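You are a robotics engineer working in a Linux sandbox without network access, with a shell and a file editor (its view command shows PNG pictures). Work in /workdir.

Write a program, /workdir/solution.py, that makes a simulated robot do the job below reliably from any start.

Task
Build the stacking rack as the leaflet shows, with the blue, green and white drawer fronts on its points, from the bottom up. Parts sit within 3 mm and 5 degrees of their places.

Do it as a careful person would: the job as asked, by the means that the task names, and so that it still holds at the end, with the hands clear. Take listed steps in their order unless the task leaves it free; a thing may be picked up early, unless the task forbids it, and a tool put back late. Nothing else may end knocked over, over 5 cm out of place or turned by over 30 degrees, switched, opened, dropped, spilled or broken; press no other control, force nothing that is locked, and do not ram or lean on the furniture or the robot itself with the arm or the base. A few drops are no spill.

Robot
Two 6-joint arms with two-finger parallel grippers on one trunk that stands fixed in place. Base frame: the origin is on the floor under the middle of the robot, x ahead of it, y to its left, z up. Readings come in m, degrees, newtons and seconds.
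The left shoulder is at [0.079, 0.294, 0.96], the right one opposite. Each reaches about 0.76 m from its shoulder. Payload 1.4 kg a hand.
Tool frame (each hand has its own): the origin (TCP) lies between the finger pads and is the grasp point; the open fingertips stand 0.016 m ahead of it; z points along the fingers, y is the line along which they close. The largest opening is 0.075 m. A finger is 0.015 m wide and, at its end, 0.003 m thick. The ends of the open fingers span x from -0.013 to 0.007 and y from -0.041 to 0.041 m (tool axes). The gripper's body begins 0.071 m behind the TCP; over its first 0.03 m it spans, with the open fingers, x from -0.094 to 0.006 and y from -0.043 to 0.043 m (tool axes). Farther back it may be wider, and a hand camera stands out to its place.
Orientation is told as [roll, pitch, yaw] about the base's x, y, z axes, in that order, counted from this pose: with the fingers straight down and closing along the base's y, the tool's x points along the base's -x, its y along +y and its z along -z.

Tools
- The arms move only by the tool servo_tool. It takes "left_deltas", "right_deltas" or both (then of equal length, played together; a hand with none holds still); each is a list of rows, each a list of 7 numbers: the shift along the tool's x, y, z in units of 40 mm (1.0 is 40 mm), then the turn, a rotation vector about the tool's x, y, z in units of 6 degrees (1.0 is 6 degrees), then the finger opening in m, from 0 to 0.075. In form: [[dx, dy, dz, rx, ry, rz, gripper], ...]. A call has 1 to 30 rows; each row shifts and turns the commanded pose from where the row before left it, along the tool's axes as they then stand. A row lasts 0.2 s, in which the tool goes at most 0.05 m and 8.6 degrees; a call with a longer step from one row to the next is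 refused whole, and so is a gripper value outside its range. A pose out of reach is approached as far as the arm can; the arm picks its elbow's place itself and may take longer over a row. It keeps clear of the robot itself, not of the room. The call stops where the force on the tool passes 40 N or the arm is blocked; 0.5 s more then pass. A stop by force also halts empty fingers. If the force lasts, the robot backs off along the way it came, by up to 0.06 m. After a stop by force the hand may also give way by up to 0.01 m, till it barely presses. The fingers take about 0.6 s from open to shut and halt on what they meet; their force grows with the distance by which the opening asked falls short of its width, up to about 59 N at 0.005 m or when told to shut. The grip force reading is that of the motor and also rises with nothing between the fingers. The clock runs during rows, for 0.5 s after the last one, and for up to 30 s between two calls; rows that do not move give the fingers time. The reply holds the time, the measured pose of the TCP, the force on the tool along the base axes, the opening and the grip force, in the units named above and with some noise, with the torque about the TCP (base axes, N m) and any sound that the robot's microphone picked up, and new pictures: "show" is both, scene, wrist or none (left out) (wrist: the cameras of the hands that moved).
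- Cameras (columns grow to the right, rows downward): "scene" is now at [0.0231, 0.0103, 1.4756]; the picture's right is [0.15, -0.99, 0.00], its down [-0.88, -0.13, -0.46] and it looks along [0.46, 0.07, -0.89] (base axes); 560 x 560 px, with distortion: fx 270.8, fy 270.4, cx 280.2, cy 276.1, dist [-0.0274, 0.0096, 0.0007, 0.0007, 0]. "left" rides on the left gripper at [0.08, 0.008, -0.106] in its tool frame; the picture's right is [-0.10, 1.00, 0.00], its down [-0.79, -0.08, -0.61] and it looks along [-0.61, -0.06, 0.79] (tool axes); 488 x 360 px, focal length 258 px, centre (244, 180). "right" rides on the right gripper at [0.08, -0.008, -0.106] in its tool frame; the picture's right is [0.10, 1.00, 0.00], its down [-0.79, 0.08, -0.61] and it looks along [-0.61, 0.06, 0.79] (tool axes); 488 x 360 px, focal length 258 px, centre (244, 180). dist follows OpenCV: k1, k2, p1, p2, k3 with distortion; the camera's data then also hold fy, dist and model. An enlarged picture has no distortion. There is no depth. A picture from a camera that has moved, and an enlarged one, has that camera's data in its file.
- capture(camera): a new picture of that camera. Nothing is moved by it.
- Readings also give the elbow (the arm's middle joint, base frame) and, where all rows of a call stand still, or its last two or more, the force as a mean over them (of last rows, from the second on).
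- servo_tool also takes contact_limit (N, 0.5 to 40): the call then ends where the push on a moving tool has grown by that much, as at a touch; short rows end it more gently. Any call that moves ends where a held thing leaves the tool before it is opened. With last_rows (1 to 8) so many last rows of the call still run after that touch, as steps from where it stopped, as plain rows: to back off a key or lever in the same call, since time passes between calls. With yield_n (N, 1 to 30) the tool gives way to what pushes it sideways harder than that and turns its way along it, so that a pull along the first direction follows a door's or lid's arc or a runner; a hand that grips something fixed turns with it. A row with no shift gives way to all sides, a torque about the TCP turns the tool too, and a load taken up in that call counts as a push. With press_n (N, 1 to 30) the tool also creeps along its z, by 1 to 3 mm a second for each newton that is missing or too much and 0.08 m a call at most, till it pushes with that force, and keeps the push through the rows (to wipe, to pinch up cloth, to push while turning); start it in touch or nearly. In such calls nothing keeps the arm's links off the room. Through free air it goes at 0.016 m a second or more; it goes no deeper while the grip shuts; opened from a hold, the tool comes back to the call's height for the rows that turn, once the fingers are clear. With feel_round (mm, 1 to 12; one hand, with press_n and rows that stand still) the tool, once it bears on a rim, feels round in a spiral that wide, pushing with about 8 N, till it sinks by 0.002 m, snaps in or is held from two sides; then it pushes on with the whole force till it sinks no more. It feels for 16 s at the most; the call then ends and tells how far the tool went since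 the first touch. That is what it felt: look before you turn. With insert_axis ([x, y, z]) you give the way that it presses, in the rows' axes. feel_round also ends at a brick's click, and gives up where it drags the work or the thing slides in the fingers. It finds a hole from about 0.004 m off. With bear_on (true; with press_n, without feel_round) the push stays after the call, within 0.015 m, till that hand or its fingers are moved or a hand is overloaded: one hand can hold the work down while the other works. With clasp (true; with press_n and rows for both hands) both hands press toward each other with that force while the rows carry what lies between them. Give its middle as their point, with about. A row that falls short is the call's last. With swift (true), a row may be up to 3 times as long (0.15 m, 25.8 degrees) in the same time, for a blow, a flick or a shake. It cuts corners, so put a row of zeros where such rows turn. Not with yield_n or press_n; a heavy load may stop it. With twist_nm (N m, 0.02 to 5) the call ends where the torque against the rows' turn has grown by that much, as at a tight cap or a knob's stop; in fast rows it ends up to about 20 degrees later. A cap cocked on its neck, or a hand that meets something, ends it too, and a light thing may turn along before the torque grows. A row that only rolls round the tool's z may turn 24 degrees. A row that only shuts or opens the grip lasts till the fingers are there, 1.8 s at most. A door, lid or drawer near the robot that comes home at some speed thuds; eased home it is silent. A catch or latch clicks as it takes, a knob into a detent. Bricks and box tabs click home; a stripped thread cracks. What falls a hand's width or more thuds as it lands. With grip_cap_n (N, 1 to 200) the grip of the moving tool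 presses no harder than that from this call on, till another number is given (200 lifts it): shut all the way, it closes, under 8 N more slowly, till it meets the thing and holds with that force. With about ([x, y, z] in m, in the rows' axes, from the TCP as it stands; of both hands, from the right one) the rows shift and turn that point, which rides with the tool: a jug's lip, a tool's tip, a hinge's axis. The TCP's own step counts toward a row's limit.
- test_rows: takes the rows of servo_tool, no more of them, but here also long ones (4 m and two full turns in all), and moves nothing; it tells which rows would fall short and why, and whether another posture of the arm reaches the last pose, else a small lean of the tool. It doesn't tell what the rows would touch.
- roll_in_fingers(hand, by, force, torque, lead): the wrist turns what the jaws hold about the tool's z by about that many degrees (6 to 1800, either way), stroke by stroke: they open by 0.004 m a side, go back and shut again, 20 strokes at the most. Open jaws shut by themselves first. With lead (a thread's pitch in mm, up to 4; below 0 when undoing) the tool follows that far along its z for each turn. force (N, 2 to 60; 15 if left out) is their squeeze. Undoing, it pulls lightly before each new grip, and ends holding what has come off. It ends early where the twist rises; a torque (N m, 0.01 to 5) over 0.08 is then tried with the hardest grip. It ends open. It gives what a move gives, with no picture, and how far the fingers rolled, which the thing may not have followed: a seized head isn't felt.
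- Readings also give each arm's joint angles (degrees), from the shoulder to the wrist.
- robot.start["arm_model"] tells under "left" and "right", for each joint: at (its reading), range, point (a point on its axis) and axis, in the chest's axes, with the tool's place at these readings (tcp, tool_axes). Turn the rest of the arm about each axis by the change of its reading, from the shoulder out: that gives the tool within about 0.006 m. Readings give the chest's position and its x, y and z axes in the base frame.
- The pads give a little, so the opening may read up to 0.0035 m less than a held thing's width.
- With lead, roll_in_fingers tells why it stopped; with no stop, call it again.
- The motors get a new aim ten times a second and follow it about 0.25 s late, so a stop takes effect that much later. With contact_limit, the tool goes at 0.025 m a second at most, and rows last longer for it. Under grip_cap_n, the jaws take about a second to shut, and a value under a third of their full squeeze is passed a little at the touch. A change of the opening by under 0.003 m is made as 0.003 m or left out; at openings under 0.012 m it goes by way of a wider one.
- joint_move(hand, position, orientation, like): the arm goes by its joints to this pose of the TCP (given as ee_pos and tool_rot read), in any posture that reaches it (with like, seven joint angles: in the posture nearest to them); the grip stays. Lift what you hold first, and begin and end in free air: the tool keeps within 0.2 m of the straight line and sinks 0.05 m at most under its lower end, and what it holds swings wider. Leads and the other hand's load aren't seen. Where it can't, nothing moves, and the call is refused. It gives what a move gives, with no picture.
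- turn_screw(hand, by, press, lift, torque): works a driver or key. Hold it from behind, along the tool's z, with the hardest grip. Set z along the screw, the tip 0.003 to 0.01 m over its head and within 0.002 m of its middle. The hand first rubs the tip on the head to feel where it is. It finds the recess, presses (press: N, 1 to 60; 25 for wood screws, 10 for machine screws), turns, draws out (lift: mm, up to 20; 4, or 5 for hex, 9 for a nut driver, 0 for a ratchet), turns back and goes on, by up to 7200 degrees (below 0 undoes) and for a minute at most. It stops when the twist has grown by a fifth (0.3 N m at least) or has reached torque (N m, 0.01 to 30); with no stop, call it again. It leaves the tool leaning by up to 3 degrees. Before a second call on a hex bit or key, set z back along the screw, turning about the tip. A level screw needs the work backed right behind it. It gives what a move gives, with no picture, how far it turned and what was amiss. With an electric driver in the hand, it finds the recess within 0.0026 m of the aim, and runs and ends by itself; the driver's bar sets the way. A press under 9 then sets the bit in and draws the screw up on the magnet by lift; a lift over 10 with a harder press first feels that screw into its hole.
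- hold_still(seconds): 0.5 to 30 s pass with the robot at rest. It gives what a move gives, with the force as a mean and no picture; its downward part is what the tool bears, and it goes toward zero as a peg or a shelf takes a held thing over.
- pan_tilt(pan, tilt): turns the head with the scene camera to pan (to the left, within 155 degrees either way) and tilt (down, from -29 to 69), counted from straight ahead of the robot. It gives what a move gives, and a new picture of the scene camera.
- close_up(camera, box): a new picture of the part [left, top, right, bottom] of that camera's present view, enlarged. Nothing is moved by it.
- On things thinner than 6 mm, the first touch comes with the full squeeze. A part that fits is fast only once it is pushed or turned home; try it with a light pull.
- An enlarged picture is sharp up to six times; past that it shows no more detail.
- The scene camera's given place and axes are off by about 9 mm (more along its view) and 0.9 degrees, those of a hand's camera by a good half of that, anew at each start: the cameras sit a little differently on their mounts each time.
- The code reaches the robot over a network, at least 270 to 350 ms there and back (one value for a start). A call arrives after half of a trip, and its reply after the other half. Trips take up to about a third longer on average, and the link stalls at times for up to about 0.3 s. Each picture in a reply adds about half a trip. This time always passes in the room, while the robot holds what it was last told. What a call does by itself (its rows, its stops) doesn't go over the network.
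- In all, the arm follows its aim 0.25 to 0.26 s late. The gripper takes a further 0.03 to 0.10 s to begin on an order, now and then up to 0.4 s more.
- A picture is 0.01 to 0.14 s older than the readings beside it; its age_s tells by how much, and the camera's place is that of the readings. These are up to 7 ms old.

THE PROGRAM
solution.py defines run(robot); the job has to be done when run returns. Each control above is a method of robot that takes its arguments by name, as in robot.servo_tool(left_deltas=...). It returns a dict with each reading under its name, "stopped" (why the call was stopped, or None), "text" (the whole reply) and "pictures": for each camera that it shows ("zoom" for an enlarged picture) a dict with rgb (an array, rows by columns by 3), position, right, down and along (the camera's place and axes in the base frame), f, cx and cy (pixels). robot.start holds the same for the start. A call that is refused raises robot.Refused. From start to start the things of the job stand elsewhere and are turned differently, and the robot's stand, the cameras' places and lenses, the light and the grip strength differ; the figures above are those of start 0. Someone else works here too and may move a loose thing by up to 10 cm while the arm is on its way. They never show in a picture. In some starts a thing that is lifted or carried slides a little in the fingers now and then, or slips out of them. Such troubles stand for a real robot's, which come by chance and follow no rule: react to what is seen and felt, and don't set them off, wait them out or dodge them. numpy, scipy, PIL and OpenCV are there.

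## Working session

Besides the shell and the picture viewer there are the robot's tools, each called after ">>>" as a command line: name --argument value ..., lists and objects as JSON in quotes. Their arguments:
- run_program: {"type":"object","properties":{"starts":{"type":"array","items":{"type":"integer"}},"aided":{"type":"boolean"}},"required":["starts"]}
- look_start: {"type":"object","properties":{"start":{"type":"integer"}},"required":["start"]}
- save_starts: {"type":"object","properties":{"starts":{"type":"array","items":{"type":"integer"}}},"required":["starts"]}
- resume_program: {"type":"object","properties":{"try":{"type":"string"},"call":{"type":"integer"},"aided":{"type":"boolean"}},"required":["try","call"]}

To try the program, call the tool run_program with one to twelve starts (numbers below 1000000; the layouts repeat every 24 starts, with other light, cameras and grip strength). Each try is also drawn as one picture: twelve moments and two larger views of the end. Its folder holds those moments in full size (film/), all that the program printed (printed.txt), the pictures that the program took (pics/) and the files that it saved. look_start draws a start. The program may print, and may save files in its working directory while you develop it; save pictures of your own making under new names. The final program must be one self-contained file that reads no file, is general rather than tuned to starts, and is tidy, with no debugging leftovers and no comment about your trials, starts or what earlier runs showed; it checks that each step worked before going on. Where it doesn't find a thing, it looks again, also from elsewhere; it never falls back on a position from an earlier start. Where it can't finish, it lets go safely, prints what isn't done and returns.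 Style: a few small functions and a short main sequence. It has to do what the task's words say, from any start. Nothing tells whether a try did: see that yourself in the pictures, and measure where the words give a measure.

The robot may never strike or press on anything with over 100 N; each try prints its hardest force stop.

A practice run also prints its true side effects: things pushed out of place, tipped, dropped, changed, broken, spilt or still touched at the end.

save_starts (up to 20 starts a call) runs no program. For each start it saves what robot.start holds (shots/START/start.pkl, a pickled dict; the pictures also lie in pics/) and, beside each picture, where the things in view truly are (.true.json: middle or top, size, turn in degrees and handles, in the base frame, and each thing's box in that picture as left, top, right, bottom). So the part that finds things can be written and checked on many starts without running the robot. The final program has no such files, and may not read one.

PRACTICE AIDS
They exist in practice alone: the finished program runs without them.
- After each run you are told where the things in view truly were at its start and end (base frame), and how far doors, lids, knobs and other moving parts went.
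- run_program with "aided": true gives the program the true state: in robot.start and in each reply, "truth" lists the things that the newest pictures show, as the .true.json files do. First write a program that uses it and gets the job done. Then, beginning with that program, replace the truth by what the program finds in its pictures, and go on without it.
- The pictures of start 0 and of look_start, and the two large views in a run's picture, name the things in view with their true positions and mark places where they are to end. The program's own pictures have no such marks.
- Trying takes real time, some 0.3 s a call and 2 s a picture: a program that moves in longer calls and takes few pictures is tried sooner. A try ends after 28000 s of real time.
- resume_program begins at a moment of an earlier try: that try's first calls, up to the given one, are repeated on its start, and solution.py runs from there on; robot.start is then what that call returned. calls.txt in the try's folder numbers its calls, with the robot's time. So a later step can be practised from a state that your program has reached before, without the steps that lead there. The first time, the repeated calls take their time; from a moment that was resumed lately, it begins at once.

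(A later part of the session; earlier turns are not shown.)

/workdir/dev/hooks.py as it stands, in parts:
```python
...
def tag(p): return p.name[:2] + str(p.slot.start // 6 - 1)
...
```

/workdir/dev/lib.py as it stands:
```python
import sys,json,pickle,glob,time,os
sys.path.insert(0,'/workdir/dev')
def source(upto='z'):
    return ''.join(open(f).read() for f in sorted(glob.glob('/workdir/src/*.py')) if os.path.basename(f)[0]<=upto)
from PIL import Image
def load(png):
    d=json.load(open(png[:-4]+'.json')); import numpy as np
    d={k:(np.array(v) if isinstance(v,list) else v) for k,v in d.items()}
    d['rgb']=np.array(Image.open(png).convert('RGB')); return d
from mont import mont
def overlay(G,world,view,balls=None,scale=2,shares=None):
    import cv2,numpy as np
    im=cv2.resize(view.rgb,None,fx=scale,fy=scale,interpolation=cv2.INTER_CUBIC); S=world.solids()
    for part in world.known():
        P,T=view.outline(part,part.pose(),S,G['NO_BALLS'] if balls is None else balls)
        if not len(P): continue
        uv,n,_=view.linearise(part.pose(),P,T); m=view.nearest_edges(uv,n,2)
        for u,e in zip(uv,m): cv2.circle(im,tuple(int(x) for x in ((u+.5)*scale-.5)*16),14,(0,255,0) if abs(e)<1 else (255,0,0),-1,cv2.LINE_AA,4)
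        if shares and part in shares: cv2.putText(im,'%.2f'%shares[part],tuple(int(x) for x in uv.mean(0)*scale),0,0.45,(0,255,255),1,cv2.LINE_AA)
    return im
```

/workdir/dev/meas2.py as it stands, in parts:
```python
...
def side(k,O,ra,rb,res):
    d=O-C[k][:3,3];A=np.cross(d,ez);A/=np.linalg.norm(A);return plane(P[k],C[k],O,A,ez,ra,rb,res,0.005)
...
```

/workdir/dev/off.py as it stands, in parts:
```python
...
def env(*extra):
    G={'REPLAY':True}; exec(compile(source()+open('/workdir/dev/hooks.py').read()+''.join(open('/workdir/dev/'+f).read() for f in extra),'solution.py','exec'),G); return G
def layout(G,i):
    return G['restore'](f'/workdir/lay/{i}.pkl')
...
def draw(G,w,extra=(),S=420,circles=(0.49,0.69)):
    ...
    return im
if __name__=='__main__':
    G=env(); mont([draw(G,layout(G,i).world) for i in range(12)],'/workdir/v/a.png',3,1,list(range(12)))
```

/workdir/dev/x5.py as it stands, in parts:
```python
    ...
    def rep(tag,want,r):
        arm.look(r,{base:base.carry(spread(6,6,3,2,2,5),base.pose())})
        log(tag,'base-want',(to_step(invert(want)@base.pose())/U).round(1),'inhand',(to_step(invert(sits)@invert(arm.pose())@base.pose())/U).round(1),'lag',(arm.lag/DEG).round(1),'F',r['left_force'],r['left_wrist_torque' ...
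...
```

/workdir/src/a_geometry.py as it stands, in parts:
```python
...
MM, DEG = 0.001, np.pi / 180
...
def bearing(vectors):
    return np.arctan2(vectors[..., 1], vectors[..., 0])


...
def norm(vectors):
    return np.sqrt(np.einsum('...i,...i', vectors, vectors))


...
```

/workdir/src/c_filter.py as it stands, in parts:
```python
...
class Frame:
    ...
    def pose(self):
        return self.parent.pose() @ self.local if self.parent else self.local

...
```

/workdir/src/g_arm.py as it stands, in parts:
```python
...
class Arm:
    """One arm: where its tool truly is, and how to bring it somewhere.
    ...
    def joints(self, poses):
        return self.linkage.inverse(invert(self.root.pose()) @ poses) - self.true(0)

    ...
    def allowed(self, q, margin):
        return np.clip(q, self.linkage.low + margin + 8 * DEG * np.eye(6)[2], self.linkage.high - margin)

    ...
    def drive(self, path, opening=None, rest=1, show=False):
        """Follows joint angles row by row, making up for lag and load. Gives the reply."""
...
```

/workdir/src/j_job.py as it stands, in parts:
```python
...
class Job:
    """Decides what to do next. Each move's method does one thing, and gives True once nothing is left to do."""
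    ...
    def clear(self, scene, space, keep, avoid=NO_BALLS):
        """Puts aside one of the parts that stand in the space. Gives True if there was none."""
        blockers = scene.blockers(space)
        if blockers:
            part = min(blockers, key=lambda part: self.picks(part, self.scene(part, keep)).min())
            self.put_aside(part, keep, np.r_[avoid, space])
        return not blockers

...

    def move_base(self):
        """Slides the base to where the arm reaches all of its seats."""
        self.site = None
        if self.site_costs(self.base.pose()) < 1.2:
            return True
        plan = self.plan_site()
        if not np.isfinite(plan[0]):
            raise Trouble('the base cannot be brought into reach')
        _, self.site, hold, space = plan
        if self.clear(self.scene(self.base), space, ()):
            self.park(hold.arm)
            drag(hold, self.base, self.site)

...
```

View /workdir/v/a.png

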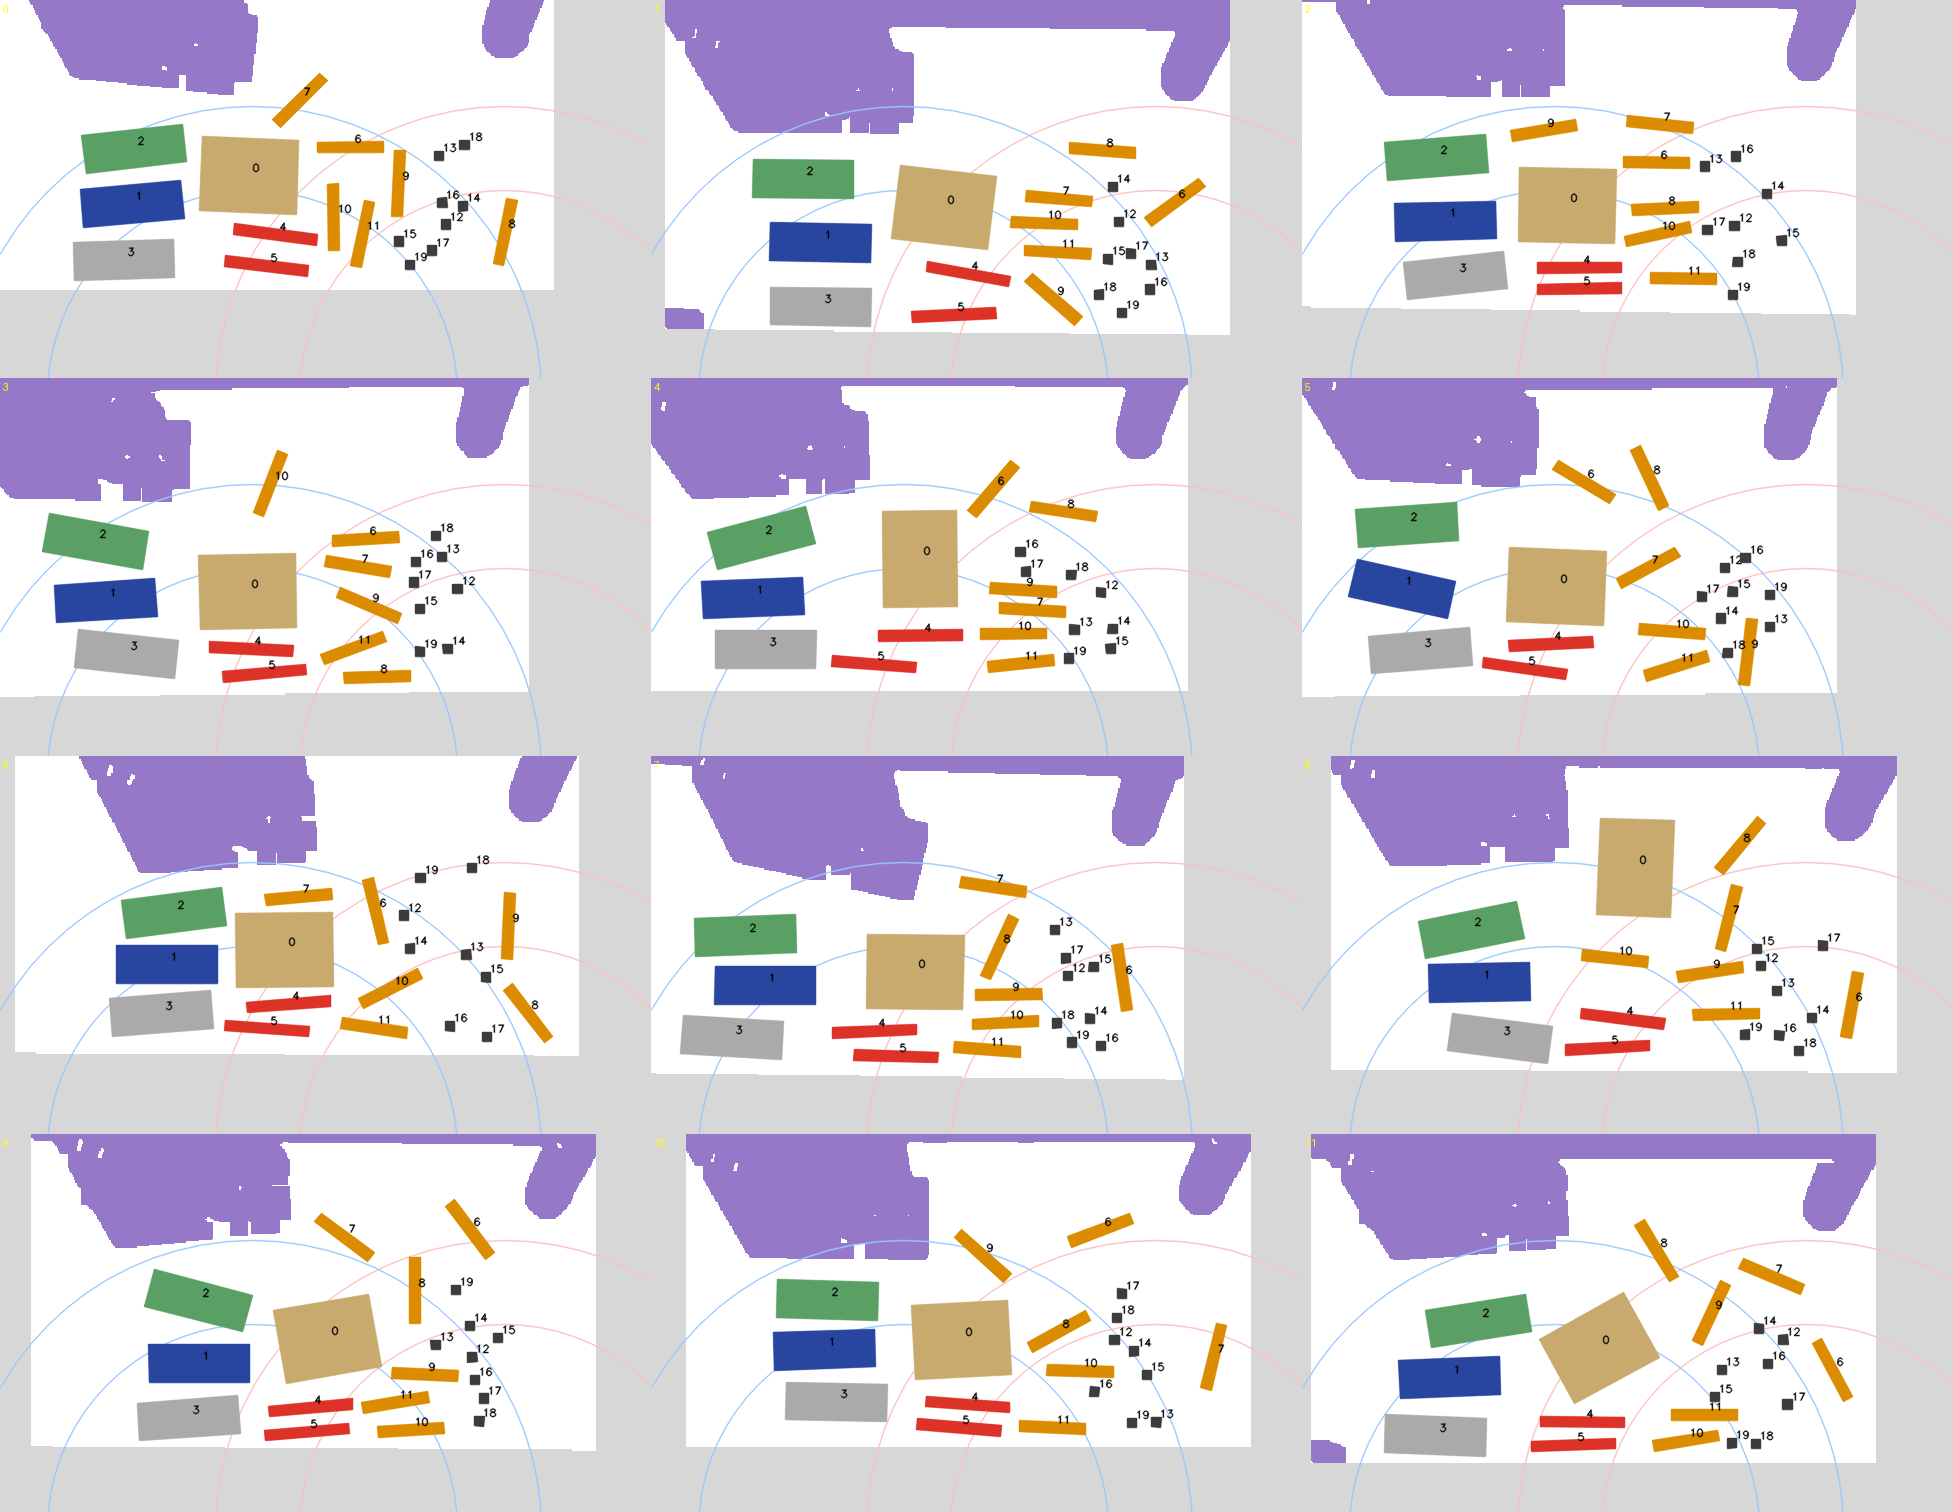

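```bash
cd /workdir/dev && cat > fake.py <<'E'
class _All(dict):
    def get(s,k,d=None): return 1.0
EVENTS=[];NCALL=[0]
def _drive(self,path,opening=None,rest=1,show=False):
    NCALL[0]+=1
    if len(path): self.q=self.allowed(np.array(path[-1]),0.3*DEG)
    if opening is not None: self.opening=opening; self.width=opening if opening>0 else getattr(self,'want',0)
    return {}
Arm.drive=_drive; Arm.look=lambda *a,**k:_All()
def _hover(self,goal,learning): return self.drive([self.joints(goal)])
Arm.hover=_hover
Job.survey=lambda self:None
def _wrap(name,text):
    f=globals()[name]
    def g(*a,**k):
        EVENTS.append(text(*a,**k)); return f(*a,**k)
    globals()[name]=g
def _t(hold,part):
    hold.arm.want=hold.width; return '%s:%s(%.1f%s)'%(hold.arm.side[0].upper(),tag(part),hold.cost,'s'*int(hold.span>hold.width))
_wrap('clasp',_t); _wrap('set_down',lambda arm,spot:'>table'); _wrap('pull',lambda arm,rail,p,h,way:'>PULL %s %.2f'%(tag(rail),norm(way)))
_wrap('drag',lambda hold,part,goal:'DRAG %.2f %d'%(norm((goal-part.pose())[:3,3]),(bearing(goal[:,0])-bearing(part.pose()[:,0]))/DEG))
E
cat > sim.py <<'E'
from off import *
import traceback
def one(G,job,name,pic=True):
    G['EVENTS'].clear(); G['NCALL'][0]=0; ims=[]; t=time.process_time(); G['print']=lambda *a:G['EVENTS'].append('!!'+str(a[0]))
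    class R: Refused=KeyError
    job.robot=R; rep=job.repeat
    def repeat(move,*a):
        try: rep(move,*a)
        finally:
            if pic and (move.__name__=='move_base' or move.__name__=='rescue' and sum(bool(s.part) for s in job.steps)==2): ims.append(draw(G,job.world,[] if job.site is None else [(job.base,job.site)]))
    job.repeat=repeat; ok='OK'
    try: G['build'](job)
    except G['Trouble'] as e: ok='FAIL'
    print(name,ok,'%.0fs'%(time.process_time()-t),sum(bool(s.part) for s in job.steps),'relays',G['EVENTS'].count('>table'),' '.join(G['EVENTS']),flush=True)
    ims.append(draw(G,job.world)); return ims
if __name__=='__main__':
    G=env('fake.py'); ims=[]
    for i in map(int,sys.argv[1:]): pickle.dump(one(G,layout(G,i),i),open(f'/tmp/sim{i}.pkl','wb'))
E
(timeout 550 python3 sim.py 0 1 2 3 4 5 & timeout 550 python3 sim.py 6 7 8 9 10 11; wait) 2>&1 | cut -c1-700
```

```text
0 OK 31s 19 relays 5 L:ti4(3.6) >table DRAG 0.05 -36 L:ba0(4.7) L:ra10(3.3) L:ra11(3.1) L:ra7(5.4s) >table L:bl1(2.6) L:po15(2.6) L:po19(2.3) L:po17(2.2) L:po12(2.3) L:ra7(2.1) L:ra9(2.1) L:gr2(1.9) L:po16(1.8) L:po14(1.8) R:po13(1.0) >table L:po13(1.1) R:po18(2.5) !!the right arm has no clear path >table L:po18(1.1) L:ra8(4.2s) R:ra6(4.6s) >table L:ra6(0.8) L:wh3(0.5) L:ti4(1.2) L:ti5(2.0)
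6 OK 35s 19 relays 4 L:ti4(2.7) >table DRAG 0.03 26 L:ba0(4.2) L:ra11(3.3) L:ra10(3.1) L:bl1(2.6) L:po16(2.6) L:po14(2.5) L:po17(2.4) L:po12(2.5) L:ra6(2.5) L:ra7(5.1s) !!the left arm has no clear path >table L:ra7(2.0) L:gr2(1.7) L:po13(2.1) R:po15(1.6) R:po18(1.5) >table L:po18(1.1) R:po19(1.8) R:ra8(2.3) R:ra9(1.2) >table L:ra9(0.8) L:wh3(0.5) L:ti4(1.0) L:ti5(3.1)
1 OK 25s 19 relays 1 DRAG 0.02 34 L:ba0(4.3) L:ra9(3.3) L:ra11(3.1) L:bl1(2.6) L:po18(2.5) L:po19(2.4) L:po15(2.3) L:po16(2.3) L:ra10(2.2) L:ra7(2.6) L:gr2(1.6) L:po17(1.7) R:po12(1.5) L:po13(1.5) R:po14(1.7) R:ra6(2.3) R:ra8(2.3s) >table L:ra8(0.8) L:wh3(0.5) L:ti5(1.1) L:ti4(0.9)
7 OK 36s 19 relays 1 DRAG 0.01 -40 L:ba0(4.3) L:ra9(3.3) L:ra11(3.1) L:bl1(2.6) L:po18(2.9) L:po19(2.4) L:po16(2.2) L:po14(2.1) L:ra10(2.1) L:ra8(1.9) L:gr2(1.9) L:po12(1.8) L:po17(1.4) L:po15(1.4) L:po13(1.3) L:ra6(2.9s) R:ti5(2.3) >PULL ra7 0.16 >table L:ra7(1.8s) L:wh3(0.5) L:ti5(1.0) L:ti4(0.9)
2 OK 32s 19 relays 4 DRAG 0.01 27 L:ba0(4.7) L:ra11(3.3) L:ra10(3.1) L:ra9(4.4s) >table L:bl1(2.6) L:po19(2.5) L:po18(2.4) L:po17(2.2) L:po12(2.2) L:ra9(2.1) L:ra8(2.8s) L:gr2(1.8) L:po13(1.8) L:po15(1.7) R:po14(1.5) R:po16(0.9) >table L:po16(1.0) R:ra6(2.9s) >table L:ra6(1.1) R:ti5(2.2) >PULL ra7 0.16 >table L:ra7(2.3s) L:wh3(0.5) L:ti5(1.3) L:ti4(1.1)
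8 OK 34s 19 relays 4 L:ra10(2.3) >table DRAG 0.21 -322 L:ba0(6.2) L:ra9(3.4) L:ra10(3.1) L:bl1(2.6) L:po19(2.7) L:po16(2.5) L:po18(2.4) R:po14(2.4) L:ra11(2.3) L:ra7(2.9) L:gr2(1.6) L:po13(1.8) L:po12(1.8) R:po17(1.5) R:po15(1.5) R:ra6(1.7) >table L:ra6(1.4) R:ti5(2.3) >PULL ra8 0.16 >table R:ra8(1.3) >table L:ra8(0.8) L:wh3(0.5) L:ti5(1.1) L:ti4(1.7)
3 OK 18s 19 relays 1 DRAG 0.03 -44 L:ba0(4.5) L:ra10(4.6) L:ra9(3.1) L:bl1(2.7) L:po19(2.6) L:po14(2.4) L:po15(2.2) L:po17(2.2) L:ra8(2.1) L:ra11(1.9) L:gr2(2.0) L:po16(1.7) L:po12(1.7) L:po13(1.8) R:po18(0.9) >table L:po18(1.0) L:ra7(1.5) L:ra6(1.8s) L:wh3(0.5) L:ti5(1.1) L:ti4(3.6)
9 OK 18s 19 relays 2 L:ra10(3.3) L:ra11(3.1) R:ti4(6.4) >PULL ra7 0.10 >table L:bl1(2.6) L:po18(2.7) L:po13(2.5) R:po15(2.2) R:po14(2.3) R:ra7(3.6) L:ra9(2.6s) L:gr2(1.6) R:po19(1.8) L:po17(1.7) R:po12(1.2) L:po16(1.2) R:ra8(1.2) R:ra6(3.8s) >table L:ra6(0.9) L:wh3(0.5) L:ti5(1.4) L:ti4(0.8)
4 OK 41s 19 relays 8 DRAG 0.01 40 L:ba0(4.8) L:ra11(3.4) L:ra10(3.1) L:bl1(2.7) L:po19(2.7) L:po13(2.4) L:po17(2.3) L:po16(2.2) L:ra7(2.4) L:ra9(2.0) L:gr2(2.0) L:po15(1.7) !!the left arm has no clear path >table L:po14(1.7) !!the left arm has no clear path >table L:po15(1.8) !!the left arm has no clear path >table L:po14(1.7) !!the left arm has no clear path >table L:po12(1.8) !!the left arm has no clear path >table L:po14(1.8) !!the left arm has no clear path >table L:po14(1.8) L:po15(1.3) L:po12(1.1) L:po18(1.2) R:ra8(3.4s) >table L:ra8(1.4) R:ti5(2.4) >PULL ra6 0.10 >table L:ra6(1.2) L:wh3(0.5) L:ti5(1.1) L:ti4(1.7)
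10 OK 30s 19 relays 3 DRAG 0.01 25 L:ba0(4.3) L:ra11(3.3) L:ra8(3.2) L:bl1(2.6) L:po16(2.6) R:po19(2.4) L:po13(2.6) R:po15(2.3) L:ra10(2.2) R:ra7(3.2) L:gr2(1.7) L:po12(2.1) R:po14(1.4) R:po18(0.9) >table L:po18(1.1) R:po17(1.4) R:ti4(3.2) >PULL ra9 0.16 >table R:ra9(1.4) R:ti5(2.2) >PULL ra6 0.16 >table R:ra6(3.6) L:wh3(0.5) L:ti4(1.0) L:ti5(0.7)
11 OK 12s 19 relays 1 L:ra10(3.3) L:ra9(3.4) L:bl1(2.6) L:po15(2.5) L:po18(2.3) L:po19(2.2) L:po13(2.1) L:ra11(2.1) R:ra6(3.3) L:gr2(1.6) L:po17(1.7) R:po16(1.4) L:po14(1.7) R:po12(1.4) R:ra7(1.7) R:ra8(4.0) !!the right arm has no clear path >table L:ra8(0.9) L:wh3(0.5) L:ti5(1.0) L:ti4(1.2)
5 OK 41s 19 relays 2 DRAG 0.04 -40 L:ba0(4.8) L:ra10(3.3) L:ra11(3.1) L:bl1(2.7) L:po18(2.6) L:po14(2.4) L:po17(2.2) L:po15(2.3) L:ra9(2.2) L:ra7(2.0) L:gr2(2.3) L:po13(1.7) L:po12(1.6) L:po19(1.7) L:po16(1.7) L:ti5(3.1) >PULL ra6 0.16 >table L:ra6(1.3) L:ti5(2.3) >PULL ra8 0.16 >table L:ra8(0.9) L:wh3(0.5) L:ti5(1.1) L:ti4(2.2)
```

```bash
cd /workdir; wc -l src/*.py dev/*.py; cat src/a_geometry.py src/b_shapes.py src/c_filter.py
```

```text
   139 src/a_geometry.py
    88 src/b_shapes.py
   126 src/c_filter.py
   123 src/d_vision.py
    90 src/e_world.py
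   132 src/f_survey.py
   209 src/g_arm.py
   204 src/h_plan.py
   167 src/i_hands.py
   323 src/j_job.py
    32 dev/base_exp.py
     5 dev/build.py
    16 dev/cal1.py
    48 dev/cal2.py
    18 dev/cal3.py
    38 dev/cal4.py
    13 dev/dims.py
    46 dev/dims2.py
    21 dev/fake.py
    62 dev/fit0.py
    22 dev/fric.py
    49 dev/hooks.py
    17 dev/jt.py
    43 dev/kin.py
    20 dev/lib.py
    25 dev/meas.py
    29 dev/meas2.py
    14 dev/mont.py
    19 dev/off.py
    30 dev/ortho.py
    12 dev/plot.py
    12 dev/reach.py
    17 dev/relayout.py
    43 dev/replay.py
    18 dev/sim.py
    16 dev/sites.py
    23 dev/stiff.py
    33 dev/t1.py
    16 dev/t2.py
    17 dev/x1.py
    14 dev/x2.py
    25 dev/x3.py
     6 dev/x4.py
    20 dev/x5.py
  2440 total
"""Builds the stacking rack: rails, drawer fronts, posts and ties, in the leaflet's order.

One Kalman filter holds the poses of the parts, the cameras' places and the arms' errors, and is
fed by matching the parts' edges in the pictures. A planner picks grips, resting places and paths
that are in reach and clear of everything, and each move is checked by sight.
"""
import functools
import itertools

import cv2
import numpy as np
from scipy.ndimage import gaussian_filter1d
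from scipy.spatial.transform import Rotation
from scipy.stats import siegelslopes

cv2.setNumThreads(1)
MM, DEG = 0.001, np.pi / 180
X, Y, Z = np.eye(3)


class Trouble(Exception):
    """A step did not work."""


# ---------------------------------------------------------------- poses

def shift(x=0.0, y=0.0, z=0.0):
    x, y, z = np.broadcast_arrays(x, y, z)
    pose = np.tile(np.eye(4), x.shape + (1, 1))
    pose[..., 0, 3], pose[..., 1, 3], pose[..., 2, 3] = x, y, z
    return pose


def turn(axis, angle):
    """Rotation about the x (0), y (1) or z (2) axis."""
    i, j = (axis + 1) % 3, (axis + 2) % 3
    pose = np.tile(np.eye(4), np.shape(angle) + (1, 1))
    pose[..., i, i] = pose[..., j, j] = np.cos(angle)
    pose[..., j, i] = np.sin(angle)
    pose[..., i, j] = -pose[..., j, i]
    return pose


def from_step(step):
    """The pose that a shift and a rotation vector stand for."""
    pose = shift(*step[:3])
    pose[:3, :3] = Rotation.from_rotvec(np.array(step[3:])).as_matrix()
    return pose


def to_step(pose):
    return np.r_[pose[:3, 3], Rotation.from_matrix(pose[:3, :3]).as_rotvec()]


def invert(pose):
    return np.linalg.inv(pose)


def apply(pose, points):
    return points @ np.swapaxes(pose[..., :3, :3], -1, -2) + pose[..., None, :3, 3]


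def upright(pose):
    return shift(*pose[:3, 3])


def bearing(vectors):
    return np.arctan2(vectors[..., 1], vectors[..., 0])


def adjoint(pose):
    """Carries a small motion from the pose's own axes to its parent's."""
    out = np.zeros((6, 6))
    out[:3, :3] = out[3:, 3:] = pose[:3, :3]
    out[:3, 3:] = np.cross(pose[:3, 3], pose[:3, :3].T).T
    return out


def norm(vectors):
    return np.sqrt(np.einsum('...i,...i', vectors, vectors))


def unit(vectors):
    return vectors / np.maximum(norm(vectors), 1e-12)[..., None]


def spread(x, y, z, rx, ry, rz):
    """Covariance of a pose, from deviations in mm and degrees."""
    return np.diag(np.r_[np.array([x, y, z]) * MM, np.array([rx, ry, rz]) * DEG] ** 2)


# ---------------------------------------------------------------- kinematics

class Linkage:
    """An arm's ideal geometry: base turn, three pitch joints, side tilt and roll."""

    def __init__(self, model, chest):
        hub, shoulder, _, elbow, wrist, side, _ = np.array(model['point']) + chest
        axes, at = np.array(model['axis']), np.array(model['at']) * DEG
        self.hub = np.r_[hub[:2], shoulder[2]]
        self.neck = norm(shoulder - self.hub)
        self.upper, self.fore = norm(elbow - shoulder), norm(wrist - elbow)
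        self.bend = at[3] - np.arccos(unit(elbow - shoulder) @ unit(wrist - elbow))
        centre = side - axes[5] * (axes[5] @ (side - wrist))
        self.drop = norm(centre - wrist)
        self.hand = np.array(model['tool_axes']) @ (np.array(model['tcp']) + chest - centre)
        ranges = np.array(model['range'])[[0, 1, 3, 4, 5, 6]] * DEG
        ranges[0], ranges[2, 0], ranges[4] = (-2.0, 2.0), self.bend, ranges[4] - np.pi / 2
        self.low, self.high = ranges.T

    def frames(self, q):
        """The six joints' frames and the tool's, for any array of joint angles."""
        q = np.moveaxis(q, -1, 0)
        return list(itertools.accumulate([
            shift(*self.hub) @ turn(2, q[0]), shift(self.neck) @ turn(1, q[1]),
            shift(z=self.upper) @ turn(1, q[2] - self.bend), shift(z=self.fore) @ turn(1, q[3] + self.bend),
            shift(z=self.drop) @ turn(0, q[4]), turn(2, q[5]), shift(*self.hand)], np.matmul))

    def forward(self, q):
        return self.frames(q)[-1]

    def screws(self, q):
        """The motion of the tool that each joint causes, one column a joint."""
        return np.array([adjoint(f)[:, 3 + a] for f, a in zip(self.frames(q), (2, 1, 1, 1, 0, 2))]).T

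    def inverse(self, pose):
        """Joint angles with the elbow up; a pose too far away gives a straight elbow."""
        rot = pose[..., :3, :3]
        x, y, z = np.moveaxis(pose[..., :3, 3] - rot @ self.hand - self.hub, -1, 0)
        heading = np.arctan2(y, x)
        c, s = np.cos(heading), np.sin(heading)
        across = c[..., None] * rot[..., 1, :] - s[..., None] * rot[..., 0, :]
        pitch = np.arctan2(c * rot[..., 0, 2] + s * rot[..., 1, 2], rot[..., 2, 2]) % (2 * np.pi)
        out, up = np.hypot(x, y) - self.neck - self.drop * np.sin(pitch), z - self.drop * np.cos(pitch)
        elbow = np.arccos(np.clip((out ** 2 + up ** 2 - self.upper ** 2 - self.fore ** 2)
                                  / (2 * self.upper * self.fore), -1, 1))
        lean = np.arctan2(out, up) - np.arctan2(self.fore * np.sin(elbow), self.upper + self.fore * np.cos(elbow))
        return np.stack([heading, lean, elbow + self.bend, pitch - lean - elbow - self.bend,
                         np.arcsin(np.clip(-across[..., 2], -1, 1)), np.arctan2(across[..., 0], across[..., 1])], -1)


# ---------------------------------------------------------------- the parts' shapes (mm)
# An edge is sampled in rows of: point, tangent, the normals of its two faces, and a radius that
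# is not zero only for the outline of a barrel, whose place depends on the view.
# A solid is a row of: centre, half sizes, and the radius that rounds it as seen from above.

def edge_line(a, b, normal_a, normal_b, radius=0.0):
    count = max(2, int(norm(np.subtract(b, a)) / 4))
    points = np.linspace(a, b, count + 2)[1:-1]
    rest = np.r_[unit(np.subtract(b, a)), normal_a, normal_b, radius * MM]
    return np.c_[points * MM, np.tile(rest, (count, 1))]


def frustum_edges(foot, top):
    """The edges between two four-cornered outlines that run anticlockwise."""
    foot, top = np.array(foot, float), np.array(top, float)
    sides = unit(np.cross(np.roll(foot, -1, 0) - foot, top - foot))
    return [edge for i in range(4) for edge in (edge_line(foot[i - 1], foot[i], -Z, sides[i - 1]),
                                                edge_line(top[i - 1], top[i], Z, sides[i - 1]),
                                                edge_line(foot[i], top[i], sides[i - 1], sides[i]))]


def slab_edges(length, width, height):
    corners = np.array([[1, 1, 0], [-1, 1, 0], [-1, -1, 0], [1, -1, 0]]) * [length / 2, width / 2, 0]
    return frustum_edges(corners, corners + height * Z)


def ring_edge(x, y, z, radius, slope_a, slope_b):
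    """A circle between two faces; a slope is the angle of a face's normal above the horizon."""
    angles = np.linspace(0, 2 * np.pi, int(8 + 1.6 * radius), endpoint=False)
    out = np.c_[np.cos(angles), np.sin(angles), 0 * angles]
    normals = [out * np.cos(slope * DEG) + Z * np.sin(slope * DEG) for slope in (slope_a, slope_b)]
    return np.c_[(out * radius + [x, y, z]) * MM, np.cross(Z, out), normals[0], normals[1], 0 * angles]


def barrel_edges(x, y, low, high, radius):
    return [edge_line((x, y, low), (x, y, high), 0 * Z, 0 * Z, side * radius) for side in (-1, 1)]


def pin_edges(x, y, low, high):
    return [*barrel_edges(x, y, low, high - 2, 5), ring_edge(x, y, high - 1.7, 5, 0, 45),
            ring_edge(x, y, high, 3.3, 90, 90)]


def point_edges(x):
    corners = np.array([X, Y, -X, -Y])
    return frustum_edges(8.1 * corners + [x, 0, 12], 1.7 * corners + [x, 0, 22])


def hole_edges(x):
    return [ring_edge(x, 0, 12, 5.4, 90, 90), ring_edge(x, 0, 0, 5.4, -90, -90)]


def slab(length, width, height):
    return [0, 0, height / 2, length / 2, width / 2, height / 2, 0]


def rod(x, y, low, high, radius):
    return [x, y, (low + high) / 2, 0, 0, (high - low) / 2, radius]


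class Shape:
    """The solids and edges of a kind of part, and balls that cover the ground it stands on."""

    def __init__(self, solids, edges):
        self.solids, self.edges = np.array(solids) * MM, np.concatenate(edges)
        half = self.solids[0, 3:5] + self.solids[0, 6]
        counts = np.ceil(half / (15 * MM)).astype(int)
        x, y = (np.linspace(-1, 1, 2 * n + 1)[1::2] * size for n, size in zip(counts, half))
        self.ground = np.array([[a, b, 6 * MM, (half / counts).max()] for a in x for b in y])


PINS = [(x, y) for x in (-85, 85) for y in (-64, 64)]
POINTS = (-28.5, 28.5)
SHAPES = {
    'base': Shape([slab(230, 176, 20), *(rod(x, y, 20, 48, 5) for x, y in PINS)],
                  [*slab_edges(230, 176, 20), *(edge for x, y in PINS for edge in pin_edges(x, y, 20, 48))]),
    'rail': Shape([slab(158, 26, 12), *(rod(x, 0, 12, 22, 5) for x in POINTS)],
                  [*slab_edges(158, 26, 12), *hole_edges(-64), *hole_edges(64),
                   *(edge for x in POINTS for edge in point_edges(x))]),
    'tie': Shape([slab(200, 25, 12)], [*slab_edges(200, 25, 12), *hole_edges(-85), *hole_edges(85)]),
    'post': Shape([rod(0, 0, 0, 62, 11), rod(0, 0, 62, 90, 5)],
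                  [*barrel_edges(0, 0, 0, 62, 11), ring_edge(0, 0, 0, 11, -90, 0), ring_edge(0, 0, 19, 11, 0, 0),
                   ring_edge(0, 0, 62, 11, 0, 90), *pin_edges(0, 0, 62, 90)]),
    'front': Shape([slab(240, 90, 18), rod(0, 0, 18, 42, 11)],
                   [*slab_edges(240, 90, 18), *barrel_edges(0, 0, 29, 39, 11), ring_edge(0, 0, 41, 10.3, 30, 90)]),
}


# ---------------------------------------------------------------- what is known, and how well

class Belief:
    """The shared covariance of all unknowns; each unknown owns six numbers of it."""

    def __init__(self):
        self.cov = np.zeros((0, 0))
        self.unknowns = []

    def add(self, unknown, cov):
        unknown.belief, unknown.slot = self, slice(len(self.cov), len(self.cov) + 6)
        self.unknowns.append(unknown)
        self.cov = np.pad(self.cov, (0, 6))
        self.loosen(unknown, cov)

    def loosen(self, unknown, cov, keep=1.0):
        """Keeps a share of what was known of the unknown, and adds doubt."""
        self.cov[unknown.slot] *= keep
        self.cov[:, unknown.slot] *= keep
        self.cov[unknown.slot, unknown.slot] += cov

    def fuse(self, jacobian, information, pull):
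        cross = self.cov @ jacobian.T
        gain = cross @ np.linalg.inv(np.eye(6) + information @ jacobian @ cross)
        self.cov -= gain @ information @ cross.T
        self.cov = (self.cov + self.cov.T) / 2
        for unknown in self.unknowns:
            unknown.correct(gain[unknown.slot] @ pull)


class Angles:
    """Six unknown joint errors."""

    def __init__(self, belief, cov):
        self.value = np.zeros(6)
        belief.add(self, cov)

    def correct(self, step):
        self.value = self.value + step


class Frame:
    """An unknown pose, given in its parent's axes."""

    def __init__(self, belief, parent, local, cov):
        self.parent, self.local = parent, local
        belief.add(self, cov)

    def correct(self, step):
        if step.any():
            self.local = self.local @ from_step(step)

    def pose(self):
        return self.parent.pose() @ self.local if self.parent else self.local

    def jacobian(self):
        """How the unknowns move this frame."""
        out = self.parent.jacobian() if self.parent else np.zeros((6, len(self.belief.cov)))
        out[:, self.slot] += adjoint(self.pose())
        return out

    def carry(self, cov, axes):
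        """A covariance that is given at another pose, in this frame's own terms."""
        move = adjoint(invert(self.pose()) @ axes)
        return move @ cov @ move.T

    def attach(self, parent, pose, cov, axes):
        self.parent, self.local = parent, invert(parent.pose()) @ pose
        self.belief.loosen(self, self.carry(cov, axes), keep=0.0)


class Part(Frame):
    """A part of the rack. It is loose on the table, held by an arm, or fitted on the base."""

    def __init__(self, table, name):
        super().__init__(table.belief, table, np.eye(4), np.zeros((6, 6)))
        self.name, self.kind = name, name.split()[-1]
        self.shape = SHAPES[self.kind]
        self.found = self.fitted = False
        self.misses = 0

    def placed(self):
        return self.shape, self.pose()


class Solids:
    """The solids of some shapes, at their poses."""

    def __init__(self, placed):
        placed = list(placed)
        self.poses = np.array([pose @ shift(*row[:3]) for shape, pose in placed for row in shape.solids]).reshape(-1, 4, 4)
        self.sizes = np.array([row[3:] for shape, _ in placed for row in shape.solids]).reshape(-1, 4)

    def distance(self, points, limit):
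        """Signed distance from each point to the nearest solid, up to the limit."""
        flat = points.reshape(-1, 3)
        best = np.full(len(flat), limit)
        for pose, size in zip(self.poses, self.sizes):
            reach = np.abs(pose[:3, :3]) @ (size[:3] + size[3] * (X + Y)) + limit
            near = np.flatnonzero(np.abs(flat[:, 2] - pose[2, 3]) < reach[2])
            near = near[(np.abs(flat[near, :2] - pose[:2, 3]) < reach[:2]).all(1)]
            if len(near):
                x, y, z = (np.abs((flat[near] - pose[:3, 3]) @ pose[:3, :3]) - size[:3]).T
                best[near] = np.minimum(best[near], corner_distance(corner_distance(x, y) - size[3], z))
        return best.reshape(points.shape[:-1])

    def hide(self, eye, points):
        """Which points lie behind a solid, as seen from the eye."""
        hidden = np.zeros(len(points), bool)
        for pose, size in zip(self.poses, self.sizes):
            start, rays = (eye - pose[:3, 3]) @ pose[:3, :3], (points - eye) @ pose[:3, :3] + 1e-12
            half = size[:3] + size[3] * (X + Y) - 0.8 * MM
            a, b = (-half - start) / rays, (half - start) / rays
            enter, leave = np.minimum(a, b).max(1).clip(0), np.maximum(a, b).min(1).clip(None, 1)
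            hit = enter < leave
            if size[3] and hit.any():
                nearest = np.clip(-(rays[:, :2] @ start[:2]) / norm(rays[:, :2]) ** 2, enter, leave)
                hit &= norm(start[:2] + nearest[:, None] * rays[:, :2]) < half[0]
            hidden |= hit
        return hidden


def corner_distance(a, b):
    return np.hypot(np.maximum(a, 0), np.maximum(b, 0)) + np.minimum(np.maximum(a, b), 0)
```

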